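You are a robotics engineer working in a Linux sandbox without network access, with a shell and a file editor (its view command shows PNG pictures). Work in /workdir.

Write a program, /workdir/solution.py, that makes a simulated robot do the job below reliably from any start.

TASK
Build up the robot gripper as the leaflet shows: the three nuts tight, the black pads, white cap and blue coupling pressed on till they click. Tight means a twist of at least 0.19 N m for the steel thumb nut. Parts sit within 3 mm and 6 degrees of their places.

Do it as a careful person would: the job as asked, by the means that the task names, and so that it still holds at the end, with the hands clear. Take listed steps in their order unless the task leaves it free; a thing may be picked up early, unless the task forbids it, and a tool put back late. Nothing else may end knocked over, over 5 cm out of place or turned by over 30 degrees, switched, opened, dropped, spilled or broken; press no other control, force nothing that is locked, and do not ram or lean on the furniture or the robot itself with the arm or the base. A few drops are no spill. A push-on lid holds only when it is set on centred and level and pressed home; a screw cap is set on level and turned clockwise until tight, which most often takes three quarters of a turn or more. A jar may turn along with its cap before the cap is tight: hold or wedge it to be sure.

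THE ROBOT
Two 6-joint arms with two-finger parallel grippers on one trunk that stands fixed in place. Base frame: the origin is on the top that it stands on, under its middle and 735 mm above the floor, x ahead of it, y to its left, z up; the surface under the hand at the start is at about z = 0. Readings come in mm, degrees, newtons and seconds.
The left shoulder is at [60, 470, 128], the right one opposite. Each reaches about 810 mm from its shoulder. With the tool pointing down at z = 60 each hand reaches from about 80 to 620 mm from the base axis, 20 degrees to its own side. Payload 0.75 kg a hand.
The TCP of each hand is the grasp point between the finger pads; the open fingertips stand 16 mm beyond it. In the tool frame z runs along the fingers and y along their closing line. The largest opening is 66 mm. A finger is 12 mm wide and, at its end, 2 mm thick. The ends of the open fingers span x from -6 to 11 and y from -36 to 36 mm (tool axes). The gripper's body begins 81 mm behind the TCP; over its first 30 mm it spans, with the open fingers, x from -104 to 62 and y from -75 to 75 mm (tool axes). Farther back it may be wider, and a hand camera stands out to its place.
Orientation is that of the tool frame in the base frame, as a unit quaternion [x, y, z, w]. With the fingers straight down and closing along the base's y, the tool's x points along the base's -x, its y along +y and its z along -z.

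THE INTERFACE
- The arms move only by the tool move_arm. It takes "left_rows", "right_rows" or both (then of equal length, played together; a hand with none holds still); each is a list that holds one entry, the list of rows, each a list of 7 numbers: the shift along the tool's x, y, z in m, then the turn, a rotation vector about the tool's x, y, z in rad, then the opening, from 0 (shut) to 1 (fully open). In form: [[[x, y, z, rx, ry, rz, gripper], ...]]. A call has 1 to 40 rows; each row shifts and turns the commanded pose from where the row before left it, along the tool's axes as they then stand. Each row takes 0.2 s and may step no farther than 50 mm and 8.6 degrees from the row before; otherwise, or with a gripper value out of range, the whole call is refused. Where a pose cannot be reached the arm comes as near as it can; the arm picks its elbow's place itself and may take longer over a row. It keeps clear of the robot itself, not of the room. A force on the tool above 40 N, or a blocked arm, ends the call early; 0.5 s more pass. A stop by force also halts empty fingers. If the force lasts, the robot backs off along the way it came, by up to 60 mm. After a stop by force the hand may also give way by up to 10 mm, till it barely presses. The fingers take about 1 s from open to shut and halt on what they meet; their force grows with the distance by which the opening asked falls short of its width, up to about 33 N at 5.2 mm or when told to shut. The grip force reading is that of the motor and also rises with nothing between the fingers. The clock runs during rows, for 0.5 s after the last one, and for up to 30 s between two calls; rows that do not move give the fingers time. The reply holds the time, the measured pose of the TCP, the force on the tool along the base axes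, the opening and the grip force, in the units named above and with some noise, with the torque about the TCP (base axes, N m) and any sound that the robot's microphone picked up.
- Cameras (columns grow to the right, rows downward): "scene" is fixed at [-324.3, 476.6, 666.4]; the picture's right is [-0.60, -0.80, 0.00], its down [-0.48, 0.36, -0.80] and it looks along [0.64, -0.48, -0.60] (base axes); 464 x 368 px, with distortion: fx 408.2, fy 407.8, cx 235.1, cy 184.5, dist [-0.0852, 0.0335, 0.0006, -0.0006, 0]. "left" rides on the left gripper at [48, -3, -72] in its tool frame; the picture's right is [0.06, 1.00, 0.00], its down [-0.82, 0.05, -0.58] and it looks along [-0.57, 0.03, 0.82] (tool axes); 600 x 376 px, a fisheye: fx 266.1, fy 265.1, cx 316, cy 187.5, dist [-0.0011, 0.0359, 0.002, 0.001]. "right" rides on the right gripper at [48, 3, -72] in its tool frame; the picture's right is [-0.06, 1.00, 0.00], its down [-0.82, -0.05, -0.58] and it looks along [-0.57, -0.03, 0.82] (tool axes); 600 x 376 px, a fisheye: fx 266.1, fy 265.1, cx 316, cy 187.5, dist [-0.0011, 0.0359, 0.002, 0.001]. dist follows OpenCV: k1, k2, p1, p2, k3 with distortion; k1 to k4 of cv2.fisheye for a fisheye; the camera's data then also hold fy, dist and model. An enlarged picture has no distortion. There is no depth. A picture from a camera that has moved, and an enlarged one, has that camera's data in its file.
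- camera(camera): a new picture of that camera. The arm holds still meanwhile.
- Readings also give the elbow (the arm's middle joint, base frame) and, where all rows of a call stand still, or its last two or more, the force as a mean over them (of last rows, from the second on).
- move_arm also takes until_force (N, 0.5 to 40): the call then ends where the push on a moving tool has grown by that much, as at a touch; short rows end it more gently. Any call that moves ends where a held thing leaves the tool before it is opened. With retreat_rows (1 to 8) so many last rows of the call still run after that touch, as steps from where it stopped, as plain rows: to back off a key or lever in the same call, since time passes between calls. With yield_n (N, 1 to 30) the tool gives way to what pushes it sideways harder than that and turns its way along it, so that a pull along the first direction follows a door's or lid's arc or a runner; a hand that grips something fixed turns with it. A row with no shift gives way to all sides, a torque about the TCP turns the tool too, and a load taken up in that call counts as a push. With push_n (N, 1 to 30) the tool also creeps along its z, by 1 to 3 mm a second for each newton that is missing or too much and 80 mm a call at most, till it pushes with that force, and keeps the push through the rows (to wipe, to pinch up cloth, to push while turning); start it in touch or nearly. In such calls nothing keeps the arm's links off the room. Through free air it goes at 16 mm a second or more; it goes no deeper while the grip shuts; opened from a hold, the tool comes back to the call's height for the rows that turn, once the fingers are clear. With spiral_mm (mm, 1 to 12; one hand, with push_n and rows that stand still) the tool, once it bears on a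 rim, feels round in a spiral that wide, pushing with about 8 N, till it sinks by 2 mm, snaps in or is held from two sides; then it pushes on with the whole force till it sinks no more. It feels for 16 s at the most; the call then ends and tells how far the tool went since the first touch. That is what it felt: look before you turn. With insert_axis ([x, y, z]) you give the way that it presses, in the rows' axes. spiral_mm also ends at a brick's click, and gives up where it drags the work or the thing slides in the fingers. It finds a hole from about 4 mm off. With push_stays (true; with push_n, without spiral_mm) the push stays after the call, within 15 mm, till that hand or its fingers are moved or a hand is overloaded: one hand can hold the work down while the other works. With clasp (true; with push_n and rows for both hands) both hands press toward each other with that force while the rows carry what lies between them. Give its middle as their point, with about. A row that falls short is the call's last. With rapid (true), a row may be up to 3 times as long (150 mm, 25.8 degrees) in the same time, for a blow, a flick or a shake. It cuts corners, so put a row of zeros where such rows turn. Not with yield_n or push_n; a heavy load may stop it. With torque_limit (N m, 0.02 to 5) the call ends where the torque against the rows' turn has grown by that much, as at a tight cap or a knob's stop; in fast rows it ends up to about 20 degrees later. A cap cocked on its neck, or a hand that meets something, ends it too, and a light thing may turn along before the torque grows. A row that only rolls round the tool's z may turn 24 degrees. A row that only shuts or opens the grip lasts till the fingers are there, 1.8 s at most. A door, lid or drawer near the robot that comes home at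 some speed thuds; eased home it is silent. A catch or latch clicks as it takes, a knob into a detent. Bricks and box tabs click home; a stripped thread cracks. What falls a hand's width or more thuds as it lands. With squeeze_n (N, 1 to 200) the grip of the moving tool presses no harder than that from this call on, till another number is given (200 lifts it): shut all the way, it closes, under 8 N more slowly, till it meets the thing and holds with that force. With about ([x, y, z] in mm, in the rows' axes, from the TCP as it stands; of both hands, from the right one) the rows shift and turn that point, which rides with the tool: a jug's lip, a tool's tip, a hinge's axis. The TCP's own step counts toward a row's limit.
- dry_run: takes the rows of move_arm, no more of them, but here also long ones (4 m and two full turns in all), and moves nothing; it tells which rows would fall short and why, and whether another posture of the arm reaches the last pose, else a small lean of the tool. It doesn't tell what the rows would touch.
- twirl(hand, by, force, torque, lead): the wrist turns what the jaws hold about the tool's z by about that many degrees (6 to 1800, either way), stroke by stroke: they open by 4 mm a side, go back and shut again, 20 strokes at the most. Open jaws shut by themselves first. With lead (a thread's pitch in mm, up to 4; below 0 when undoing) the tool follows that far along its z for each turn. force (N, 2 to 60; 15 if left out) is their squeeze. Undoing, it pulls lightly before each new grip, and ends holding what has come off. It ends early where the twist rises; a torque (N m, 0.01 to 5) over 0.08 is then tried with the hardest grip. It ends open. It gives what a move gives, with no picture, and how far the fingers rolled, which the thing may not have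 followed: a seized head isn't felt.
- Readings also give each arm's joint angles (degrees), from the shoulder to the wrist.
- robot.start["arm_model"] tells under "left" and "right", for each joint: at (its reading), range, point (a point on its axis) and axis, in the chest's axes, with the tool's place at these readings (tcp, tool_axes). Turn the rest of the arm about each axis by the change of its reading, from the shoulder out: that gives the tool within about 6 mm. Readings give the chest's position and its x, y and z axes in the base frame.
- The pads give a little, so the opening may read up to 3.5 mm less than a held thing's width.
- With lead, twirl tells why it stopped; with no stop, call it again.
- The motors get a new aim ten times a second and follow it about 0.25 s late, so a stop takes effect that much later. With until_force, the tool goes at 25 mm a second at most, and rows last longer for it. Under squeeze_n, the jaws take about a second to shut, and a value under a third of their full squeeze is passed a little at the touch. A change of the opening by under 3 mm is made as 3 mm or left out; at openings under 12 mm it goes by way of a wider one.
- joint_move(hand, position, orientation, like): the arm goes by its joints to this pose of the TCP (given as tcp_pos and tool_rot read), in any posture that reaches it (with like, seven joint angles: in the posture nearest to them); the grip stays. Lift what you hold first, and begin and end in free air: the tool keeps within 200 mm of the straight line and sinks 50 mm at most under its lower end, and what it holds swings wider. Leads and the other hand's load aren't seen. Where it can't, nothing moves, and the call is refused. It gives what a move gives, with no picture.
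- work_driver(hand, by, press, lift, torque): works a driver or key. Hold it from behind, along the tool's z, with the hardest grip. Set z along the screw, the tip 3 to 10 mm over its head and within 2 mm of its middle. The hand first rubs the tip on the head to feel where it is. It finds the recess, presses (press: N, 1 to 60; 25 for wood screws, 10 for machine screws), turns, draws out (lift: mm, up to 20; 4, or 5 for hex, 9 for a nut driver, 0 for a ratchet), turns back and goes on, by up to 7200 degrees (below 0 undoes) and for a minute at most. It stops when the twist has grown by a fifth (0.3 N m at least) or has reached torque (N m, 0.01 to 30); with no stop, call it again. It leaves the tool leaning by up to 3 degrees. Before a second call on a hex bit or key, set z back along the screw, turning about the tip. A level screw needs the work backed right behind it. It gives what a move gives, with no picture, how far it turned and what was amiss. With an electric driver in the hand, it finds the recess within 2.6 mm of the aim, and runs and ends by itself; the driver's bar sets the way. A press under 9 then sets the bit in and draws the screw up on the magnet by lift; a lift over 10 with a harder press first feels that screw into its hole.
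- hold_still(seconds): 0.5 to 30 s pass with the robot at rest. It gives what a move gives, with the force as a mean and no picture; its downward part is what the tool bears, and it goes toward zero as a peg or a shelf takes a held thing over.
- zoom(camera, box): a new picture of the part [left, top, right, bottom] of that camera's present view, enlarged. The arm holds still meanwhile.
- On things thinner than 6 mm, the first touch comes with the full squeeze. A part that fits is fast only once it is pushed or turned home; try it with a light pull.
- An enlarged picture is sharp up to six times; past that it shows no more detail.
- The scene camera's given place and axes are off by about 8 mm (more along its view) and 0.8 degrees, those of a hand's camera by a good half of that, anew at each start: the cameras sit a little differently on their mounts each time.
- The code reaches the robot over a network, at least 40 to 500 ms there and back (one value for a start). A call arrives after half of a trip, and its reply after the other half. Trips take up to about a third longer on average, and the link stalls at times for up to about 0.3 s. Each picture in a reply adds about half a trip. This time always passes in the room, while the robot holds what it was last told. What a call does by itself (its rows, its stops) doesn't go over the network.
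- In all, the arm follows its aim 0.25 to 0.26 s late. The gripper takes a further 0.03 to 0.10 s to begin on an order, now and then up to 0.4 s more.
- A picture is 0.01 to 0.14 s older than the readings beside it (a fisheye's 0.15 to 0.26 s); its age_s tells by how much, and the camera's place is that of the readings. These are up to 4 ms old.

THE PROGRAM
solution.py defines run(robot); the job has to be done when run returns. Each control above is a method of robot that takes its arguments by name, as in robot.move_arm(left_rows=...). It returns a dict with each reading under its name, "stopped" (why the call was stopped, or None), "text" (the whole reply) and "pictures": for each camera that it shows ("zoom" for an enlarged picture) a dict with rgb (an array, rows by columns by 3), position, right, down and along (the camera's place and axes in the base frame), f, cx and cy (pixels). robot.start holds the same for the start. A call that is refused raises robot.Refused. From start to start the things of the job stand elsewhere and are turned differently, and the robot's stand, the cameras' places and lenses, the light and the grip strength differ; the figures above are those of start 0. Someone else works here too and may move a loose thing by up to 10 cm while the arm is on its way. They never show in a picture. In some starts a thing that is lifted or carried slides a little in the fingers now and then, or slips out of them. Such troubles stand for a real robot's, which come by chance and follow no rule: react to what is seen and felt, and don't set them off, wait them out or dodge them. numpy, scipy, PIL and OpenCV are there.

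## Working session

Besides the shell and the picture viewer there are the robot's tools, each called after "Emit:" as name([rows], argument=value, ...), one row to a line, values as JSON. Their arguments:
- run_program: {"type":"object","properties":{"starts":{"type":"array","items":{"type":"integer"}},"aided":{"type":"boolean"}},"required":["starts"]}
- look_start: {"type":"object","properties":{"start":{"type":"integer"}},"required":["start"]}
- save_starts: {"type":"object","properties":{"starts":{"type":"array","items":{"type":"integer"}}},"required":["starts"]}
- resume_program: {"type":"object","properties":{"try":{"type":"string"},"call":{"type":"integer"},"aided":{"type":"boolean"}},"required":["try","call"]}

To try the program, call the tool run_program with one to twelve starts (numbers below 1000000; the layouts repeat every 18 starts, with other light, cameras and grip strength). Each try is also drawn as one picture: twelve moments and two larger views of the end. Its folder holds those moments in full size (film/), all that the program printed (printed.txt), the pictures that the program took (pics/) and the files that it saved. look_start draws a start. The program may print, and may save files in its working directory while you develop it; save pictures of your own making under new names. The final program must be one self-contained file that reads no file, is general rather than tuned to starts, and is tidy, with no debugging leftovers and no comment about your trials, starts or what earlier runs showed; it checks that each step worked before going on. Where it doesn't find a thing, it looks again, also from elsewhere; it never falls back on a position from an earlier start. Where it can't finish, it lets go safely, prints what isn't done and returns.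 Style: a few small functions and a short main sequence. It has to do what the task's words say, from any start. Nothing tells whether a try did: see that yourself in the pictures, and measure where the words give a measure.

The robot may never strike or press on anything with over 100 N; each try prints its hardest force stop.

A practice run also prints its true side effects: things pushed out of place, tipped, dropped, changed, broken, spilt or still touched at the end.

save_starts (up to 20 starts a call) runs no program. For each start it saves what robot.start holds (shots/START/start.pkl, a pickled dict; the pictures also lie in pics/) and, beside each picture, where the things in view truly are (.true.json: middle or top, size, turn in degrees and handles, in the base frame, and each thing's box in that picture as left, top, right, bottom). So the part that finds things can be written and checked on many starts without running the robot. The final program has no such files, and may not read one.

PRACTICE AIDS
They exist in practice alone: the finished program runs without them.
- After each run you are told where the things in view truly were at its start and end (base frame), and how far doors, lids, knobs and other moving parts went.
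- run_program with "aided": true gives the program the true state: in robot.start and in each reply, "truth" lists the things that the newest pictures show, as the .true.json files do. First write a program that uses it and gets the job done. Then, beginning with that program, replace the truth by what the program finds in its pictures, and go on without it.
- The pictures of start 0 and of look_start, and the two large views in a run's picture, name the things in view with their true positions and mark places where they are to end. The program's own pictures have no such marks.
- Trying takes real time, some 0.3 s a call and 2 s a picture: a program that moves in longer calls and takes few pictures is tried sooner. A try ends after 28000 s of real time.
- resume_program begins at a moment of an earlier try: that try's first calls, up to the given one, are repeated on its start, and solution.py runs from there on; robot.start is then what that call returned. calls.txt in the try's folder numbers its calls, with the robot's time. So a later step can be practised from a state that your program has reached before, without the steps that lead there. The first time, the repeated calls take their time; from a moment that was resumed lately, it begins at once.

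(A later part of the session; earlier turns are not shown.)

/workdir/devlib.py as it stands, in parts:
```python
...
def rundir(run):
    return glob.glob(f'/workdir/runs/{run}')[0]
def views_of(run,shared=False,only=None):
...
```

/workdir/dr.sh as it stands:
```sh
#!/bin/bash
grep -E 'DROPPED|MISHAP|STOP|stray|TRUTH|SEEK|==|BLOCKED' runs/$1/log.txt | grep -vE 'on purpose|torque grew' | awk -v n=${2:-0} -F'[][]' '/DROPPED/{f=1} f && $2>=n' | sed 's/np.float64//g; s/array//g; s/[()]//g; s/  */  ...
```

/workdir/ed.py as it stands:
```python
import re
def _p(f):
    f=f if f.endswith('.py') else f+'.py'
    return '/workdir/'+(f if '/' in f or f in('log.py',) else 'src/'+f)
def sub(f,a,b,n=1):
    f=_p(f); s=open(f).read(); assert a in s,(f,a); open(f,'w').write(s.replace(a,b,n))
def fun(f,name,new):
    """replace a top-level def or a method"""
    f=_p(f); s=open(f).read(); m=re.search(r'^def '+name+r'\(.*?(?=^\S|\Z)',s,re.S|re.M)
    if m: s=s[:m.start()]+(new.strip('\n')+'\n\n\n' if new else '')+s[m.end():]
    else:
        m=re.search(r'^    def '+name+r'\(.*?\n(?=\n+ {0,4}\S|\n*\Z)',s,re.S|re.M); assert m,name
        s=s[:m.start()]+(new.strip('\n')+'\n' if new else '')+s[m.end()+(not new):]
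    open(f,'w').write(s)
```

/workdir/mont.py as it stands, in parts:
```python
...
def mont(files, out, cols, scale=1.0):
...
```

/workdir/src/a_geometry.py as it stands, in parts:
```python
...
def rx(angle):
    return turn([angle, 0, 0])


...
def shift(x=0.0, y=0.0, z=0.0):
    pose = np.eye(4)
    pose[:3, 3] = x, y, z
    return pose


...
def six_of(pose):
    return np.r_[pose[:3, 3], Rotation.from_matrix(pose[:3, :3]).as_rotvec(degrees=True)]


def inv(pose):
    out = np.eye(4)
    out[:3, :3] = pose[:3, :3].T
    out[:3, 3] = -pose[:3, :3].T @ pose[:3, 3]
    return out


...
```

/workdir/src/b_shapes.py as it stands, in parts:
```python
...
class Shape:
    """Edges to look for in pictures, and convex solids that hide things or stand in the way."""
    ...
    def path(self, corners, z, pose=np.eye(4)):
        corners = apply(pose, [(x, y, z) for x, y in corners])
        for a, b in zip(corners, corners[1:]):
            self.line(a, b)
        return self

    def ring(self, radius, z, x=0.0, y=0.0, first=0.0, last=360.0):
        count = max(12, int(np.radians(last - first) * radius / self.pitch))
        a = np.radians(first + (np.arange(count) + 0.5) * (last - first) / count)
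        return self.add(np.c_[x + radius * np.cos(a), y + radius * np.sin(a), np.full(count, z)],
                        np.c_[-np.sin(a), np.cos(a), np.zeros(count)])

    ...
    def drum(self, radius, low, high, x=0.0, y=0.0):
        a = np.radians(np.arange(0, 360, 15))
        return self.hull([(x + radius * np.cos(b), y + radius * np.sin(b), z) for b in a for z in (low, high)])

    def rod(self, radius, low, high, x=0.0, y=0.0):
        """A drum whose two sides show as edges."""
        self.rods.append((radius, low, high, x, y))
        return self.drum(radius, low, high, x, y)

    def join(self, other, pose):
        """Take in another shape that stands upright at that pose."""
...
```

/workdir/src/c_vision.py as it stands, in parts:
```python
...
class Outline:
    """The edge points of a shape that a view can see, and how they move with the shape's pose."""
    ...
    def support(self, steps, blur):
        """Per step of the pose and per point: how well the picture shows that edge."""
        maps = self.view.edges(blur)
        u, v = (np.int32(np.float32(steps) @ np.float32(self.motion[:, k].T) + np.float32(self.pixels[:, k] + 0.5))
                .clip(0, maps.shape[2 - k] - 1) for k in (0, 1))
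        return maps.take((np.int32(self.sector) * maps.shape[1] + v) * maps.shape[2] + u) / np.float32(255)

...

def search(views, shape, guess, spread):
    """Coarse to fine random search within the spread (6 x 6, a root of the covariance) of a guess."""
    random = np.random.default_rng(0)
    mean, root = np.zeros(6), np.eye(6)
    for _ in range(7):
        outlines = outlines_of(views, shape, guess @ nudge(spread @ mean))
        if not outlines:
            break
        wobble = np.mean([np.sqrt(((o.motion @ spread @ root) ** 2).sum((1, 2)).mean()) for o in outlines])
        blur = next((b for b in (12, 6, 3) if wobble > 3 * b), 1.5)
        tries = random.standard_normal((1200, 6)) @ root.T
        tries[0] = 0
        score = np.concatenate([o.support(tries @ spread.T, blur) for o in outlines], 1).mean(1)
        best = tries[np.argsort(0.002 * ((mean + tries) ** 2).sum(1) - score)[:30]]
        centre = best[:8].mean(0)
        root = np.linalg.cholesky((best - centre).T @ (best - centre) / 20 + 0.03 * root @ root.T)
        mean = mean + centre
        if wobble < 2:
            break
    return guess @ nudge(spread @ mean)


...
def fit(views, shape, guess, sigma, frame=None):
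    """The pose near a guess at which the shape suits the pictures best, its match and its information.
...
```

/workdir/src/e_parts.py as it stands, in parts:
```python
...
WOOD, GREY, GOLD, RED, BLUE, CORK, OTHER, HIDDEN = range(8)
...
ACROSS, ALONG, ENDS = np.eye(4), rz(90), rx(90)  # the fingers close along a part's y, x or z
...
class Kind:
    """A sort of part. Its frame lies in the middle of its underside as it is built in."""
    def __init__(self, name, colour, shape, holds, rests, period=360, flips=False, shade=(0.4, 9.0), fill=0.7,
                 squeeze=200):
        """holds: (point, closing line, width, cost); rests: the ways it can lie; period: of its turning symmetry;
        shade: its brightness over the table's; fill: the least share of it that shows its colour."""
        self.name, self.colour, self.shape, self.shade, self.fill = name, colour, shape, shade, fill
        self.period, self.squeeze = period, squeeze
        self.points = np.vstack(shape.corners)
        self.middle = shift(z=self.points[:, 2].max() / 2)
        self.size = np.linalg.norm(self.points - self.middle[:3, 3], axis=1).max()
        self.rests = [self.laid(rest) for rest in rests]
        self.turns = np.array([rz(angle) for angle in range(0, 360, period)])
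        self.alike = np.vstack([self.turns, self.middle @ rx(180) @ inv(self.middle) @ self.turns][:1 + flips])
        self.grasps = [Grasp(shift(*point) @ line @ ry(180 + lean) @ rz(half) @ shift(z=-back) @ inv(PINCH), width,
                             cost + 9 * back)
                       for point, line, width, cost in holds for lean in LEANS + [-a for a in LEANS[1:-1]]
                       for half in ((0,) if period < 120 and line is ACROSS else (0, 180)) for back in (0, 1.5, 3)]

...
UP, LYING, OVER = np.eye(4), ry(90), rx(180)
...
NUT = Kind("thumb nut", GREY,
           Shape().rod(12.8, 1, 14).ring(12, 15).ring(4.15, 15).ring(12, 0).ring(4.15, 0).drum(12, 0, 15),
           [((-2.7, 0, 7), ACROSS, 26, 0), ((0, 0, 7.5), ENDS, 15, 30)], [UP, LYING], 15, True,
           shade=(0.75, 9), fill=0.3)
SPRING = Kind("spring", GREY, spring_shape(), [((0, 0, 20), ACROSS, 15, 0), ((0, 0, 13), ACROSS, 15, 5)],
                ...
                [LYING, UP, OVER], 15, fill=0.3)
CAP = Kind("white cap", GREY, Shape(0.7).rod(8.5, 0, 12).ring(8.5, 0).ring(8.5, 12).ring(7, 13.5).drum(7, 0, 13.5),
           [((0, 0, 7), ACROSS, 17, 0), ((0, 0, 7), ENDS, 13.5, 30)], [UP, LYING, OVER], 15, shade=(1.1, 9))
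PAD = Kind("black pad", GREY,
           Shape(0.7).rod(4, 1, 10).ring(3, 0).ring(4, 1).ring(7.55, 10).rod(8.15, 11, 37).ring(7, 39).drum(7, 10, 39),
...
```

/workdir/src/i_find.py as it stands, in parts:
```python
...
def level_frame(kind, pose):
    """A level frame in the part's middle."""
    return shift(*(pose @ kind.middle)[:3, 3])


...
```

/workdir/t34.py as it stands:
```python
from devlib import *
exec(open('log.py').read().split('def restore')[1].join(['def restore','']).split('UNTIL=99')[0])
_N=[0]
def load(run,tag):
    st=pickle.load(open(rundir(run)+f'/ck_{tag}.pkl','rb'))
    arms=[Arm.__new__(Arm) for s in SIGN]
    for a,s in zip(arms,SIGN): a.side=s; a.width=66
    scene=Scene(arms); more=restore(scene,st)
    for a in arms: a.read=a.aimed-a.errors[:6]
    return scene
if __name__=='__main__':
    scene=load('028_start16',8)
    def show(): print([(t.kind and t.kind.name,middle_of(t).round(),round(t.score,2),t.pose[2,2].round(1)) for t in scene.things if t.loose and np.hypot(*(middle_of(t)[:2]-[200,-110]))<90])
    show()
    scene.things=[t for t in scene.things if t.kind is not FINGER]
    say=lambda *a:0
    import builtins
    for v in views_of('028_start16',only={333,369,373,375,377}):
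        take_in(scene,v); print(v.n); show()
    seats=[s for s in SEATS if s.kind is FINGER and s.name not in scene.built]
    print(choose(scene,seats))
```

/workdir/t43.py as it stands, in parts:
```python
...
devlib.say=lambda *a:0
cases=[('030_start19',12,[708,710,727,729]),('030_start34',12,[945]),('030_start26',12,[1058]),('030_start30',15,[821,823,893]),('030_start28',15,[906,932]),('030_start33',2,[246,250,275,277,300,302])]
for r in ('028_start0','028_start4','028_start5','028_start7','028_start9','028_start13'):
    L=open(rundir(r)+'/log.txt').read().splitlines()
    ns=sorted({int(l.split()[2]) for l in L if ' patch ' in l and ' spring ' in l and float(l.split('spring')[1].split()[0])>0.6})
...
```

View /workdir/v/a.png

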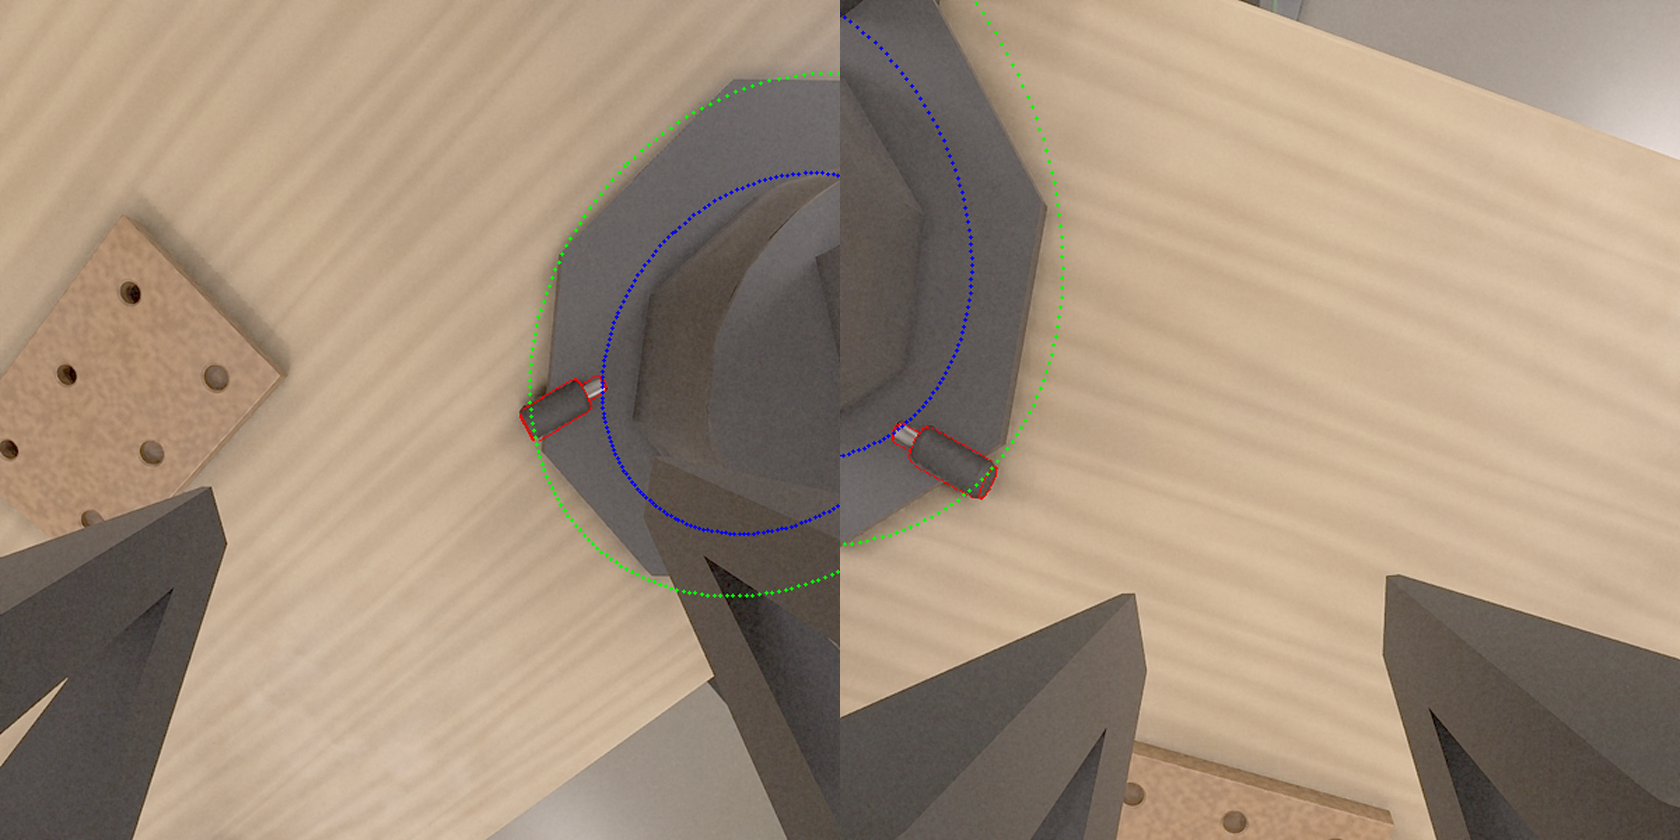

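```bash
cd /workdir; cat > t47.py <<'EOF'
from t34 import *
def nut(rc=10.3,hc=5,rf=3.4,zf=4,rs=12.3):
    return Shape().rod(12.8, hc+1, 14).ring(12, 15).ring(4.15, 15).ring(rs, hc).drum(12, hc, 15).rod(rc,0,hc).ring(rc,0).ring(rf,0)
if __name__=='__main__':
  vs=views_of('031_start38',only={527,530})
  P=shift(358.3,-168,15)@rx(180)
  def ev(**k):
    r=fit(vs[1:],nut(**k),P,[2,2,.8,.3,.3,1]); return r
  for rc in (9.5,10,10.5,11):
    print(rc,[round(ev(rc=rc,hc=hc)[1],2) for hc in (3,4,5,6,7)])
  r=ev(); print(six_of(r[0]))
  ims=[]
  for v in vs:
    r=fit([v],nut(),r[0],[1,1,.3,.1,.1,1])
    im=cv2.resize(np.uint8(255*(v.rgb[:,:,::-1]/255.)**0.75),None,fx=2,fy=2); o=Outline(v,nut(),r[0])
    for p in o.pixels: cv2.circle(im,tuple(np.int32(2*p+0.5).tolist()),2,(0,0,255),-1)
    c=np.int32(2*o.pixels.mean(0)); ims.append(im[c[1]-330:c[1]+330,c[0]-330:c[0]+330])
  mont(ims,'v/a.png',2,1)
EOF
python3 t47.py
```

```text
9.5 [0.58, 0.63, 0.63, 0.59, 0.55]
10 [0.46, 0.55, 0.55, 0.48, 0.41]
10.5 [0.42, 0.5, 0.47, 0.44, 0.42]
11 [0.44, 0.42, 0.42, 0.44, 0.45]
[ 359.22 -168.02   14.29  179.97   -0.      0.01]
```

View /workdir/v/a.png

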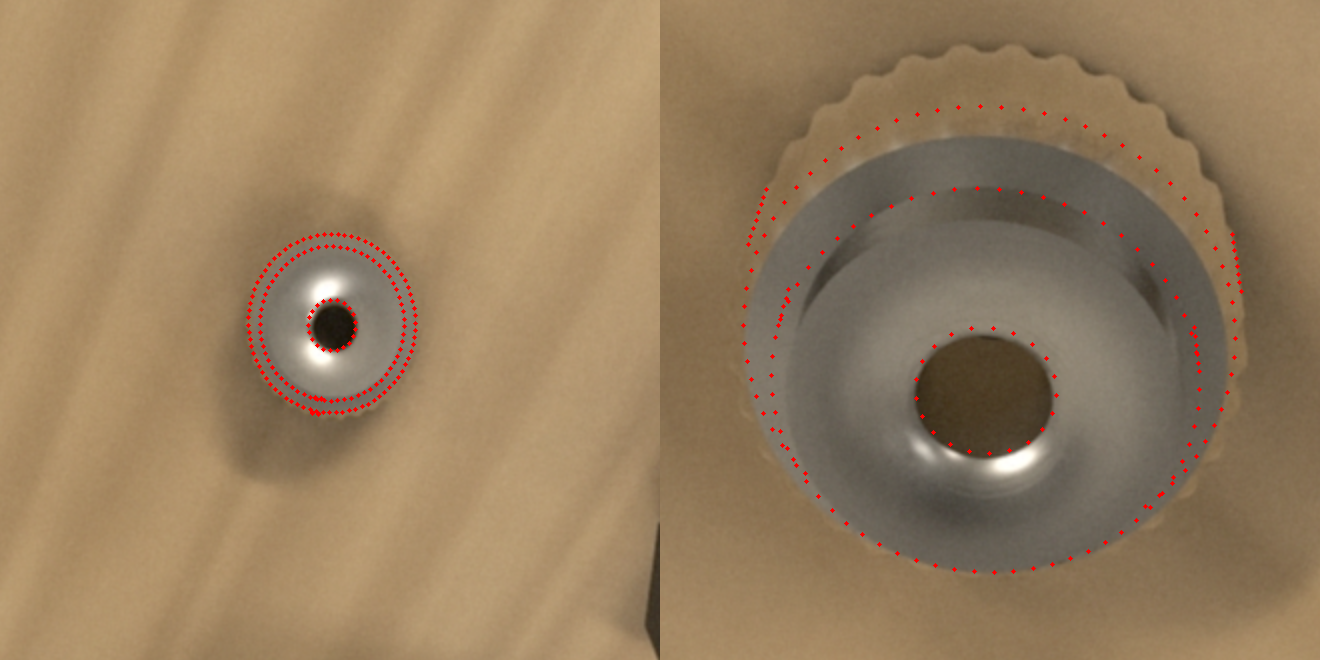

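```bash
cd /workdir; cat > t48.py <<'EOF'
from t34 import *
def nut(rc=9,hc=3,rf=3.4,zf=0.5,rs=12):
    return Shape().rod(12.8, hc+1, 14).ring(12, 15).ring(4.15, 15).ring(rs, hc).drum(12, hc, 15).rod(rc,0,hc).ring(rc,0).ring(rf,0).ring(rc,hc)
vs=views_of('031_start38',only={527,530})
P=shift(358.3,-168,15)@rx(180)
for rc in (8.5,9,9.3):
    print(rc,[round(fit(vs[1:],nut(rc=rc,hc=hc),P,[2,2,1.5,.3,.3,1])[1],2) for hc in (2,2.5,3,3.5,4)])
print([round(fit(vs[1:],nut(rf=rf),P,[2,2,1.5,.3,.3,1])[1],2) for rf in (3.2,3.4,3.6,3.8,4.15)])
S=nut()
for run in ('031_start38','031_start46','031_start48','031_start50','031_start42'):
    L=open(rundir(run)+'/log.txt').read().splitlines(); on=0
    for l in L:
        if '==' in l: on='nut' in l
        if on and ' seen ' in l: n0=int(l[1:l.index(']')]); p=np.array(l.split('[')[2].split(']')[0].split(),float)
        if on and 'closer' in l:
            n=int(l[1:l.index(']')]); out=[]
            for v in views_of(run,only={n0,n}):
                for sh,R in ((NUT.shape,UP),(S,UP),(S,shift(z=15)@rx(180))):
                    r=fit([v],sh,shift(*p[:2])@R,[2,2,1.2,.4,.4,3]); out.append((round(r[1],2),round((r[0]@NUT.middle)[2,3]-7.5,1)))
            print(run[-2:],n,str(out).replace('np.float64',''))
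EOF
python3 t48.py
```

```text
8.5 [0.58, 0.59, 0.57, 0.56, 0.54]
9 [0.59, 0.61, 0.6, 0.59, 0.58]
9.3 [0.6, 0.64, 0.65, 0.67, 0.69]
[0.6, 0.6, 0.59, 0.57, 0.53]
38 390 [(0.77, (-0.4)), (0.77, (-0.4)), (0.38, (0.4)), (0.76, (-0.5)), (0.76, (-0.5)), (0.4, (2.3))]
38 511 [(0.74, (-0.6)), (0.74, (-0.6)), (0.39, (0.8)), (0.75, (-0.4)), (0.76, (-0.4)), (0.39, (2.4))]
38 530 [(0.71, (-0.2)), (0.71, (-0.2)), (0.68, (0.3)), (0.66, (-4.0)), (0.66, (-4.1)), (0.6, (-1.4))]
46 347 [(0.81, (0.2)), (0.81, (0.2)), (0.39, (0.1)), (0.76, (0.3)), (0.77, (0.3)), (0.39, (3.1))]
46 464 [(0.76, (0.2)), (0.76, (0.2)), (0.37, (0.3)), (0.74, (-0.8)), (0.74, (-0.8)), (0.37, (2.0))]
46 578 [(0.75, (0.2)), (0.75, (0.2)), (0.38, (0.4)), (0.78, (0.7)), (0.77, (0.7)), (0.37, (3.5))]
48 371 [(0.82, (0.2)), (0.82, (0.2)), (0.42, (0.4)), (0.76, (-0.2)), (0.77, (-0.2)), (0.38, (2.7))]
48 473 [(0.78, (-0.1)), (0.78, (-0.1)), (0.38, (0.2)), (0.73, (0.2)), (0.72, (0.2)), (0.35, (3.0))]
48 591 [(0.76, (0.2)), (0.76, (0.2)), (0.36, (0.1)), (0.72, (0.1)), (0.71, (0.1)), (0.34, (2.9))]
50 352 [(0.78, (-0.0)), (0.78, (-0.0)), (0.4, (0.3)), (0.81, (-0.0)), (0.81, (-0.0)), (0.43, (2.8))]
50 482 [(0.75, (-0.4)), (0.75, (-0.4)), (0.41, (1.0)), (0.77, (-0.0)), (0.77, (-0.0)), (0.41, (2.8))]
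50 583 [(0.8, (-0.3)), (0.8, (-0.3)), (0.42, (0.6)), (0.81, (-0.1)), (0.8, (-0.1)), (0.42, (2.7))]
42 345 [(0.81, (0.1)), (0.81, (0.1)), (0.42, (0.4)), (0.8, (0.4)), (0.8, (0.4)), (0.41, (3.2))]
42 464 [(0.84, (0.2)), (0.84, (0.2)), (0.46, (0.4)), (0.76, (0.3)), (0.76, (0.3)), (0.4, (3.1))]
42 564 [(0.78, (0.5)), (0.78, (0.5)), (0.42, (0.1)), (0.79, (-0.1)), (0.79, (-0.1)), (0.41, (2.5))]
```

```bash
cd /workdir; cat > t49.py <<'EOF'
from t34 import *
def nut(rc=9.3,hc=4,rf=3.3,zf=0,rs=12,low=1):
    s=Shape().rod(12.8, hc+1, 14).ring(12, 15).ring(4.15, 15).ring(rs, hc).drum(12, hc, 15).drum(rc,0,hc).ring(rc,0).ring(rf,0)
    return s.ring(rc,hc) if low else s
vs=views_of('031_start38',only={527,530,535})
P=shift(358.3,-168,15)@rx(180)
def ev(**k): return [round(fit([v],nut(**k),P,[2,2,1.5,.3,.3,1])[1],2) for v in vs[:2]]
for rc in (9.2,9.4,9.6,9.8):
    print(rc,[ev(rc=rc,hc=hc) for hc in (3,3.5,4,4.5,5)])
print([ev(rs=rs) for rs in (11.6,11.8,12,12.2,12.4)],ev(low=0),[ev(rf=r) for r in (3,3.15,3.3,3.5)])
ims=[]
for v in vs[:2]:
    r=fit([v],nut(),P,[2,2,1.5,.3,.3,1]); print(six_of(r[0]))
    im=cv2.resize(np.uint8(255*(v.rgb[:,:,::-1]/255.)**0.75),None,fx=2,fy=2); o=Outline(v,nut(),r[0])
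    for p,s in zip(o.pixels,o.support(np.zeros((1,6)),1.5)[0]): cv2.circle(im,tuple(np.int32(2*p+0.5).tolist()),2,(0,int(255*s),int(255-255*s)),-1)
    c=np.int32(2*o.pixels.mean(0)); ims.append(im[c[1]-330:c[1]+330,c[0]-330:c[0]+330])
mont(ims,'v/a.png',2,1)
EOF
python3 t49.py
```

```text
9.2 [[0.7, 0.63], [0.71, 0.63], [0.72, 0.66], [0.72, 0.66], [0.7, 0.61]]
9.4 [[0.68, 0.67], [0.69, 0.71], [0.7, 0.72], [0.7, 0.67], [0.69, 0.6]]
9.6 [[0.66, 0.67], [0.68, 0.72], [0.7, 0.72], [0.69, 0.67], [0.68, 0.61]]
9.8 [[0.66, 0.64], [0.67, 0.65], [0.69, 0.65], [0.68, 0.6], [0.67, 0.57]]
[[0.7, 0.72], [0.71, 0.74], [0.71, 0.7], [0.72, 0.64], [0.72, 0.57]] [0.7, 0.71] [[0.71, 0.68], [0.71, 0.69], [0.71, 0.7], [0.71, 0.7]]
[ 358.25 -168.16   15.48  179.99   -0.      0.02]
[ 357.93 -168.88   15.68 -179.97   -0.      0.08]
```

View /workdir/v/a.png

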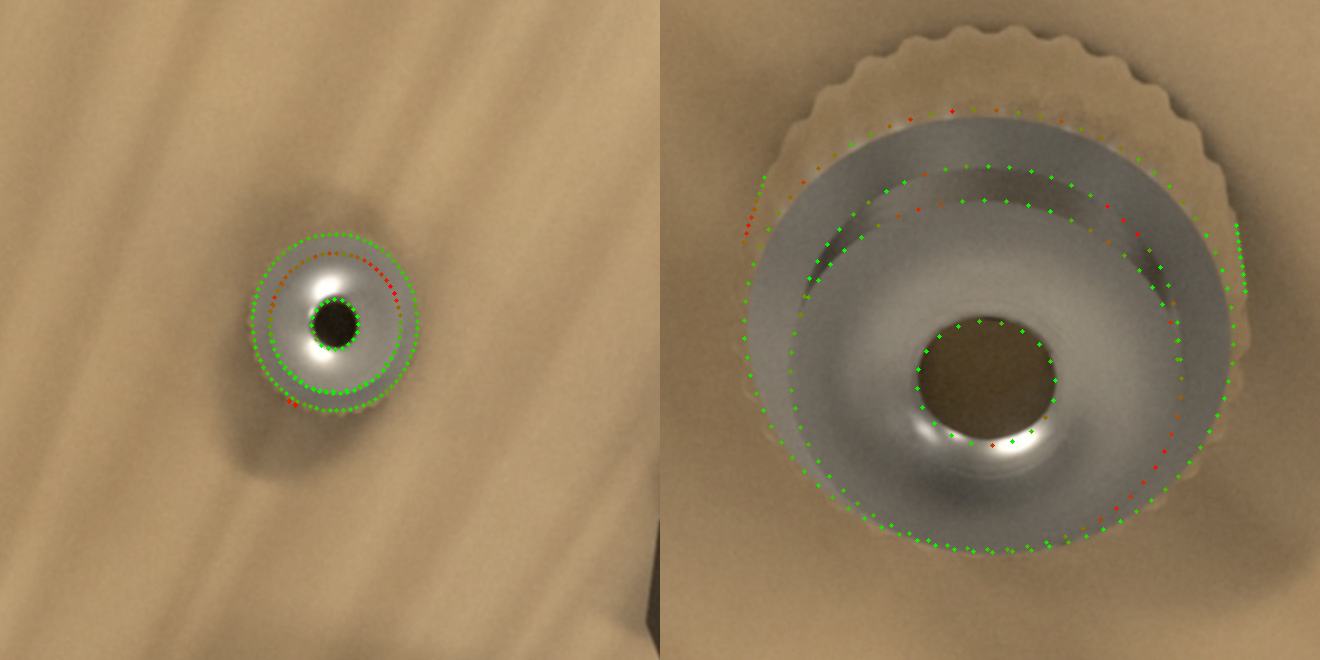

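```bash
cd /workdir; python3 - <<'EOF'
from ed import *
sub('e_parts',"""           Shape().rod(12.8, 1, 14).ring(12, 15).ring(4.15, 15).ring(12, 0).ring(4.15, 0).drum(12, 0, 15),
           [((-2.7, 0, 7), ACROSS, 26, 0), ((0, 0, 7.5), ENDS, 15, 30)], [UP, LYING], 15, True,
""","""           Shape().rod(12.8, 5, 14).ring(12, 15).ring(4.15, 15).ring(11.8, 4).drum(11.8, 4, 15)
           .ring(9.45, 4).ring(9.45, 0).ring(3.4, 0).drum(9.45, 0, 4),
           [((-2.7, 0, 7), ACROSS, 26, 0), ((0, 0, 7.5), ENDS, 15, 30)], [UP, LYING, OVER], 15,
""")
sub('e_parts',"""CAP = Kind("white cap", GREY, Shape(0.7).rod(8.5, 0, 12).ring(8.5, 0).ring(8.5, 12).ring(7, 13.5).drum(7, 0, 13.5),
""","""CAP = Kind("white cap", GREY,
           Shape(0.7).rod(8.5, 0, 12).ring(8.5, 0).ring(4.2, 0).ring(8.5, 12).ring(7, 13.5).drum(7, 0, 13.5),
""")
sub('e_parts',"""        self.alike = np.vstack([self.turns, self.middle @ rx(180) @ inv(self.middle) @ self.turns][:1 + flips])
""","""        self.flip = self.middle @ rx(180) @ inv(self.middle)
        self.alike = np.vstack([self.turns, self.flip @ self.turns][:1 + flips])
""")
sub('c_vision',"def search(",'''def evidence(view, shape, pose):
    """How many of the shape's edge points a picture bears out, less those that it doesn't."""
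    return (Outline(view, shape, pose).support(np.zeros((1, 6)), 1.5) - 0.45).sum()


def search(''')
EOF
cat > t50.py <<'EOF'
from t34 import *
rows=[]
for run in sorted(glob.glob('runs/03[01]_*')):
    run=os.path.basename(run)
    L=open(rundir(run)+'/log.txt').read().splitlines(); kind=None
    for l in L:
        if '==' in l: kind=NUT if 'nut' in l else CAP if 'cap' in l else None
        if kind and ' seen ' in l: p=np.array(l.split('[')[2].split(']')[0].split(),float)
        if kind and 'closer' in l and (kind is CAP or run[-2:] in('38','20','34','23','46','51')):
            n=int(l[1:l.index(']')]); out=[]
            for v in views_of(run,only={n}):
                base=shift(*p[:2],p[2] if p[2]>20 else kind.middle[2,3])@inv(kind.middle)
                for R in (np.eye(4),kind.flip):
                    r=fit([v],kind.shape,base@R,[2,2,1.2,.4,.4,3],level_frame(kind,base)); out+=[round(r[1],2),round(evidence(v,kind.shape,r[0]))]
            rows.append(f"{run[-2:]}@{n} {kind.name[-3:]} {out}")
print('; '.join(rows))
v=views_of('030_start28',only={932})[0]
for R in (np.eye(4),CAP.flip):
    r=fit([v],CAP.shape,shift(381,239)@R,[2,2,1.2,.4,.4,3]); print(round(r[1],2),round(evidence(v,CAP.shape,r[0])))
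EOF
python3 t50.py
```

```text
20@420 nut [0.7, 29, 0.37, -16]; 20@444 nut [0.71, 31, 0.27, -35]; 20@527 nut [0.75, 36, 0.42, -7]; 20@618 nut [0.76, 37, 0.42, -6]; 20@748 nut [0.73, 33, 0.22, -45]; 20@957 nut [0.25, -36, 0.25, -43]; 20@978 nut [0.86, 49, 0.48, 6]; 21@808 cap [0.81, 74, 0.66, 39]; 23@530 nut [0.79, 40, 0.44, -2]; 23@551 nut [0.79, 40, 0.44, -2]; 23@659 nut [0.78, 39, 0.44, -1]; 23@677 nut [0.82, 44, 0.47, 4]; 28@869 cap [0.86, 86, 0.71, 48]; 30@805 cap [0.78, 70, 0.66, 40]; 34@336 nut [0.75, 36, 0.42, -6]; 34@441 nut [0.73, 33, 0.42, -6]; 34@460 nut [0.83, 45, 0.5, 11]; 34@576 nut [0.62, 21, 0.72, 52]; 34@593 nut [0.71, 31, 0.77, 64]; 34@610 nut [0.1, -42, 0.08, -71]; 34@623 nut [0.75, 36, 0.23, -45]; 35@807 cap [0.77, 67, 0.71, 48]; 37@901 cap [0.84, 82, 0.71, 49]; 38@390 nut [0.77, 38, 0.46, 2]; 38@511 nut [0.76, 37, 0.43, -4]; 38@530 nut [0.65, 24, 0.74, 59]; 39@815 cap [0.72, 57, 0.56, 20]; 42@785 cap [0.76, 65, 0.69, 45]; 46@347 nut [0.77, 38, 0.45, 0]; 46@464 nut [0.74, 35, 0.42, -5]; 46@578 nut [0.78, 39, 0.42, -5]; 46@794 cap [0.82, 78, 0.69, 44]; 47@837 cap [0.76, 66, 0.66, 40]; 48@829 cap [0.78, 69, 0.66, 39]; 49@1002 cap [0.69, 50, 0.66, 38]; 50@833 cap [0.78, 70, 0.71, 49]; 51@408 nut [0.77, 38, 0.42, -6]; 51@512 nut [0.78, 40, 0.45, 1]; 51@625 nut [0.43, -2, 0.17, -56]; 51@648 nut [0.84, 46, 0.5, 10]; 51@908 cap [0.78, 69, 0.67, 42]; 52@855 cap [0.77, 67, 0.66, 40]; 53@768 cap [0.75, 63, 0.68, 43]
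0.58 21
0.79 47
```

```bash
cd /workdir && ls && wc -l src/*.py && cat src/m_main.py
```

```text
__pycache__
ba0.py
build.py
cal1.pkl
cal2.pkl
cal3.pkl
cal4.pkl
det.sh
dev0.py
devlib.py
devlib_old.py
dr.sh
e1.py
e2.py
e3.py
ed.py
ev.sh
kin.py
lg.sh
log.py
log.txt
lr.sh
mon.sh
mont.py
pics
runs
sh.py
shots
solution.py
src
src_bak1
src_bak2
src_bak3
src_bak4
src_bak5
start0
t1.py
t10.py
t11.py
t12.py
t13.py
t14.py
t15.py
t16.py
t17.py
t18.py
t19.py
t2.py
t20.py
t21.py
t22.py
t23.py
t24.py
t25.py
t26.py
t27.py
t28.py
t29.py
t3.py
t30.py
t31.py
t32.py
t33.py
t34.py
t35.py
t36.py
t37.py
t38.py
t39.py
t4.py
t40.py
t41.py
t42.py
t43.py
t44.py
t45.py
t46.py
t47.py
t48.py
t49.py
t5.py
t50.py
t6.py
t7.py
t8.py
t9.py
v
x1.py
x2.py
x3.py
x4.py
x5.py
x6.py
x7.py
x8.py
x9.py
   12 src/0_head.py
   70 src/a_geometry.py
   84 src/b_shapes.py
  186 src/c_vision.py
  108 src/d_kin.py
  134 src/e_parts.py
  168 src/f_arm.py
  107 src/g_scene.py
  148 src/h_calib.py
  205 src/i_find.py
   89 src/i_strays.py
  119 src/j_plan.py
  240 src/k_handle.py
   79 src/l_fasten.py
  139 src/m_main.py
 1888 total
# ---------------------------------------------------------------- the job

def get_bearings(scene):
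    """Find the body, calibrate the arms on it and find the parts; tells whether that has worked."""
    views = survey(scene)
    for arm in scene.arms:
        learn_wood(arm, views)
    if not (find_body(scene, views) or find_body(scene, survey(scene, 60))) or not (calibrate(scene) or calibrate(scene)):
        return False
    for view in views:
        view.place()
    mark_boards(scene, views)
    mark_leaflets(scene, views)
    for view in views:
        take_in(scene, view)
    say([sum(th.kind is k for th in scene.things) for k in KINDS])  # DEV
    return True


def seek(scene, kind, offset):
    """Look afresh and closely at the things that are in doubt, then at the whole table and at what stands on it."""
    doubtful = [t for t in scene.things if t.loose and t.kind in (None, kind)]
    scene.things = [t for t in scene.things if t.kind is not kind]
    for thing in sorted(doubtful, key=lambda t: distance(t.pose, scene.body.pose)):
        arm = min(scene.arms, key=lambda arm: np.linalg.norm(shoulder(arm.side) - middle_of(thing)))
        seen = look_over(scene, arm, middle_of(thing), (170, 210, 260), 80)
        if any(t.kind is kind for t in seen) and choose(scene, open_seats(scene, kind)):
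            return
    for view in survey(scene, offset):
        take_in(scene, view)
    look_for_stray(scene, kind, np.zeros(3), np.inf)


def build_in(scene, arm, seat, stand):
    """Set the held part in its seat, screw it down or press it home, and let go."""
    insert(scene, arm, seat, stand.part)
    checkpoint(scene, f'{len(scene.built)}i', seat=seat.name, stand=tuple(stand))  # DEV
    arm.kind, scene.filled = None, seat
    if seat.kind is NUT:
        screw_down(scene, arm, seat)
    if seat.kind in PRESSED:
        click_in(arm)
    let_go(scene, arm, stand.opening)


def secure(scene, arm, seat):
    """Look at the part left in a seat: note it as built in, bring it home, or count it among the loose ones again."""
    view, height = examine(scene, arm, seat)
    if height is not None and not arm.home and seat.kind in (NUT, *PRESSED):
        (screw_again if seat.kind is NUT else press_on_top)(scene, arm, seat)
        return
    scene.filled = None
    if height is None:
        raise Mishap("the part does not show in its seat")
    if arm.home or height < 4:
        record(scene, seat, view)
        checkpoint(scene, len(scene.built))  # DEV
    else:
        scene.things.append(Thing(seat.kind.shape, seat_pose(scene, seat) @ shift(z=height), seat.kind, True))


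def carry_out(scene, job):
    thing = sight_part(scene, job)
    way = plan(scene, thing, job.seat, job.goals, [job.arm])
    say('    seen', round(thing.score, 2), middle_of(thing), describe(way))  # DEV
    if way:
        pick(scene, thing, way)
        checkpoint(scene, f'{len(scene.built)}h', seat=job.seat and job.seat.name, stand=tuple(way.put))  # DEV
        if job.seat:
            build_in(scene, job.arm, job.seat, way.put)
        else:
            lay_down(scene, job.arm, way.put)


def recover(scene, kind, spot):
    """Get the busy hand empty and clear, and look round the spot where its part was last."""
    arm = scene.busy
    if arm.kind and arm.width < 3:
        arm.kind, arm.home, spot = None, False, (arm.pose @ arm.held)[:3, 3] * [1, 1, 0]
        under = [seat for seat in open_seats(scene, kind) if np.hypot(*(seat_pose(scene, seat)[:3, 3] - spot)[:2]) < 8]
        scene.filled = under[0] if under else None
    if arm.kind:
        arm.rise(30, upward(arm.aim))
        put_aside(scene, arm)
    else:
        let_go(scene, arm, arm.opening or arm.width + 12)
    if not scene.filled:
        arm.opening = FULL
        look_over(scene, arm, spot, (300, 340), 170)
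        look_for_stray(scene, kind, spot, 170)


def do_step(scene, kind):
    """Build in all parts of a kind; tells whether that has worked."""
    spot, scene.setbacks = None, []
    for attempt in range(28):
        seats = open_seats(scene, kind)
        if not seats:
            return True
        if len(scene.built) >= UNTIL: return False  # DEV
        try:
            if spot is not None:
                recover(scene, kind, spot)
            job, spot = None if scene.filled else choose(scene, seats), None
            if scene.filled:
                secure(scene, scene.busy, scene.filled)
            elif job:
                say('==', kind.name, job.seat and job.seat.name, job.arm.side, round(job.cost), middle_of(job.thing))  # DEV
                spot = middle_of(job.thing)
                carry_out(scene, job)
                spot = None
                if not job.seat: checkpoint(scene, f'{len(scene.built)}s')  # DEV
            else:
                seek(scene, kind, 50 * np.sin(2.0 * attempt))
        except Mishap as mishap:
            say('MISHAP', mishap)  # DEV
            scene.setbacks.append(scene.busy.pose)
            spot = scene.busy.pose[:3, 3] * [1, 1, 0] if spot is None else spot
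    return False


def run(robot):
    robot = Spy(robot)  # DEV
    scene = Scene([Arm(robot, side) for side in SIGN])
    if resumed(scene): all(do_step(scene, kind) for kind in KINDS)  # DEV
    with contextlib.suppress(Mishap):
        if STATE: raise Mishap  # DEV
        if get_bearings(scene):
            checkpoint(scene, 0)  # DEV
            all(do_step(scene, kind) for kind in KINDS)
    for arm in scene.arms:
        with contextlib.suppress(Mishap):
            if arm.kind:
                put_aside(scene, arm)
            scene.travel(arm, PARKED)
    missing = [seat.name for seat in SEATS if seat.name not in scene.built]
    print("Not done: " + ", ".join(missing) if missing else "The gripper is built up.")
```

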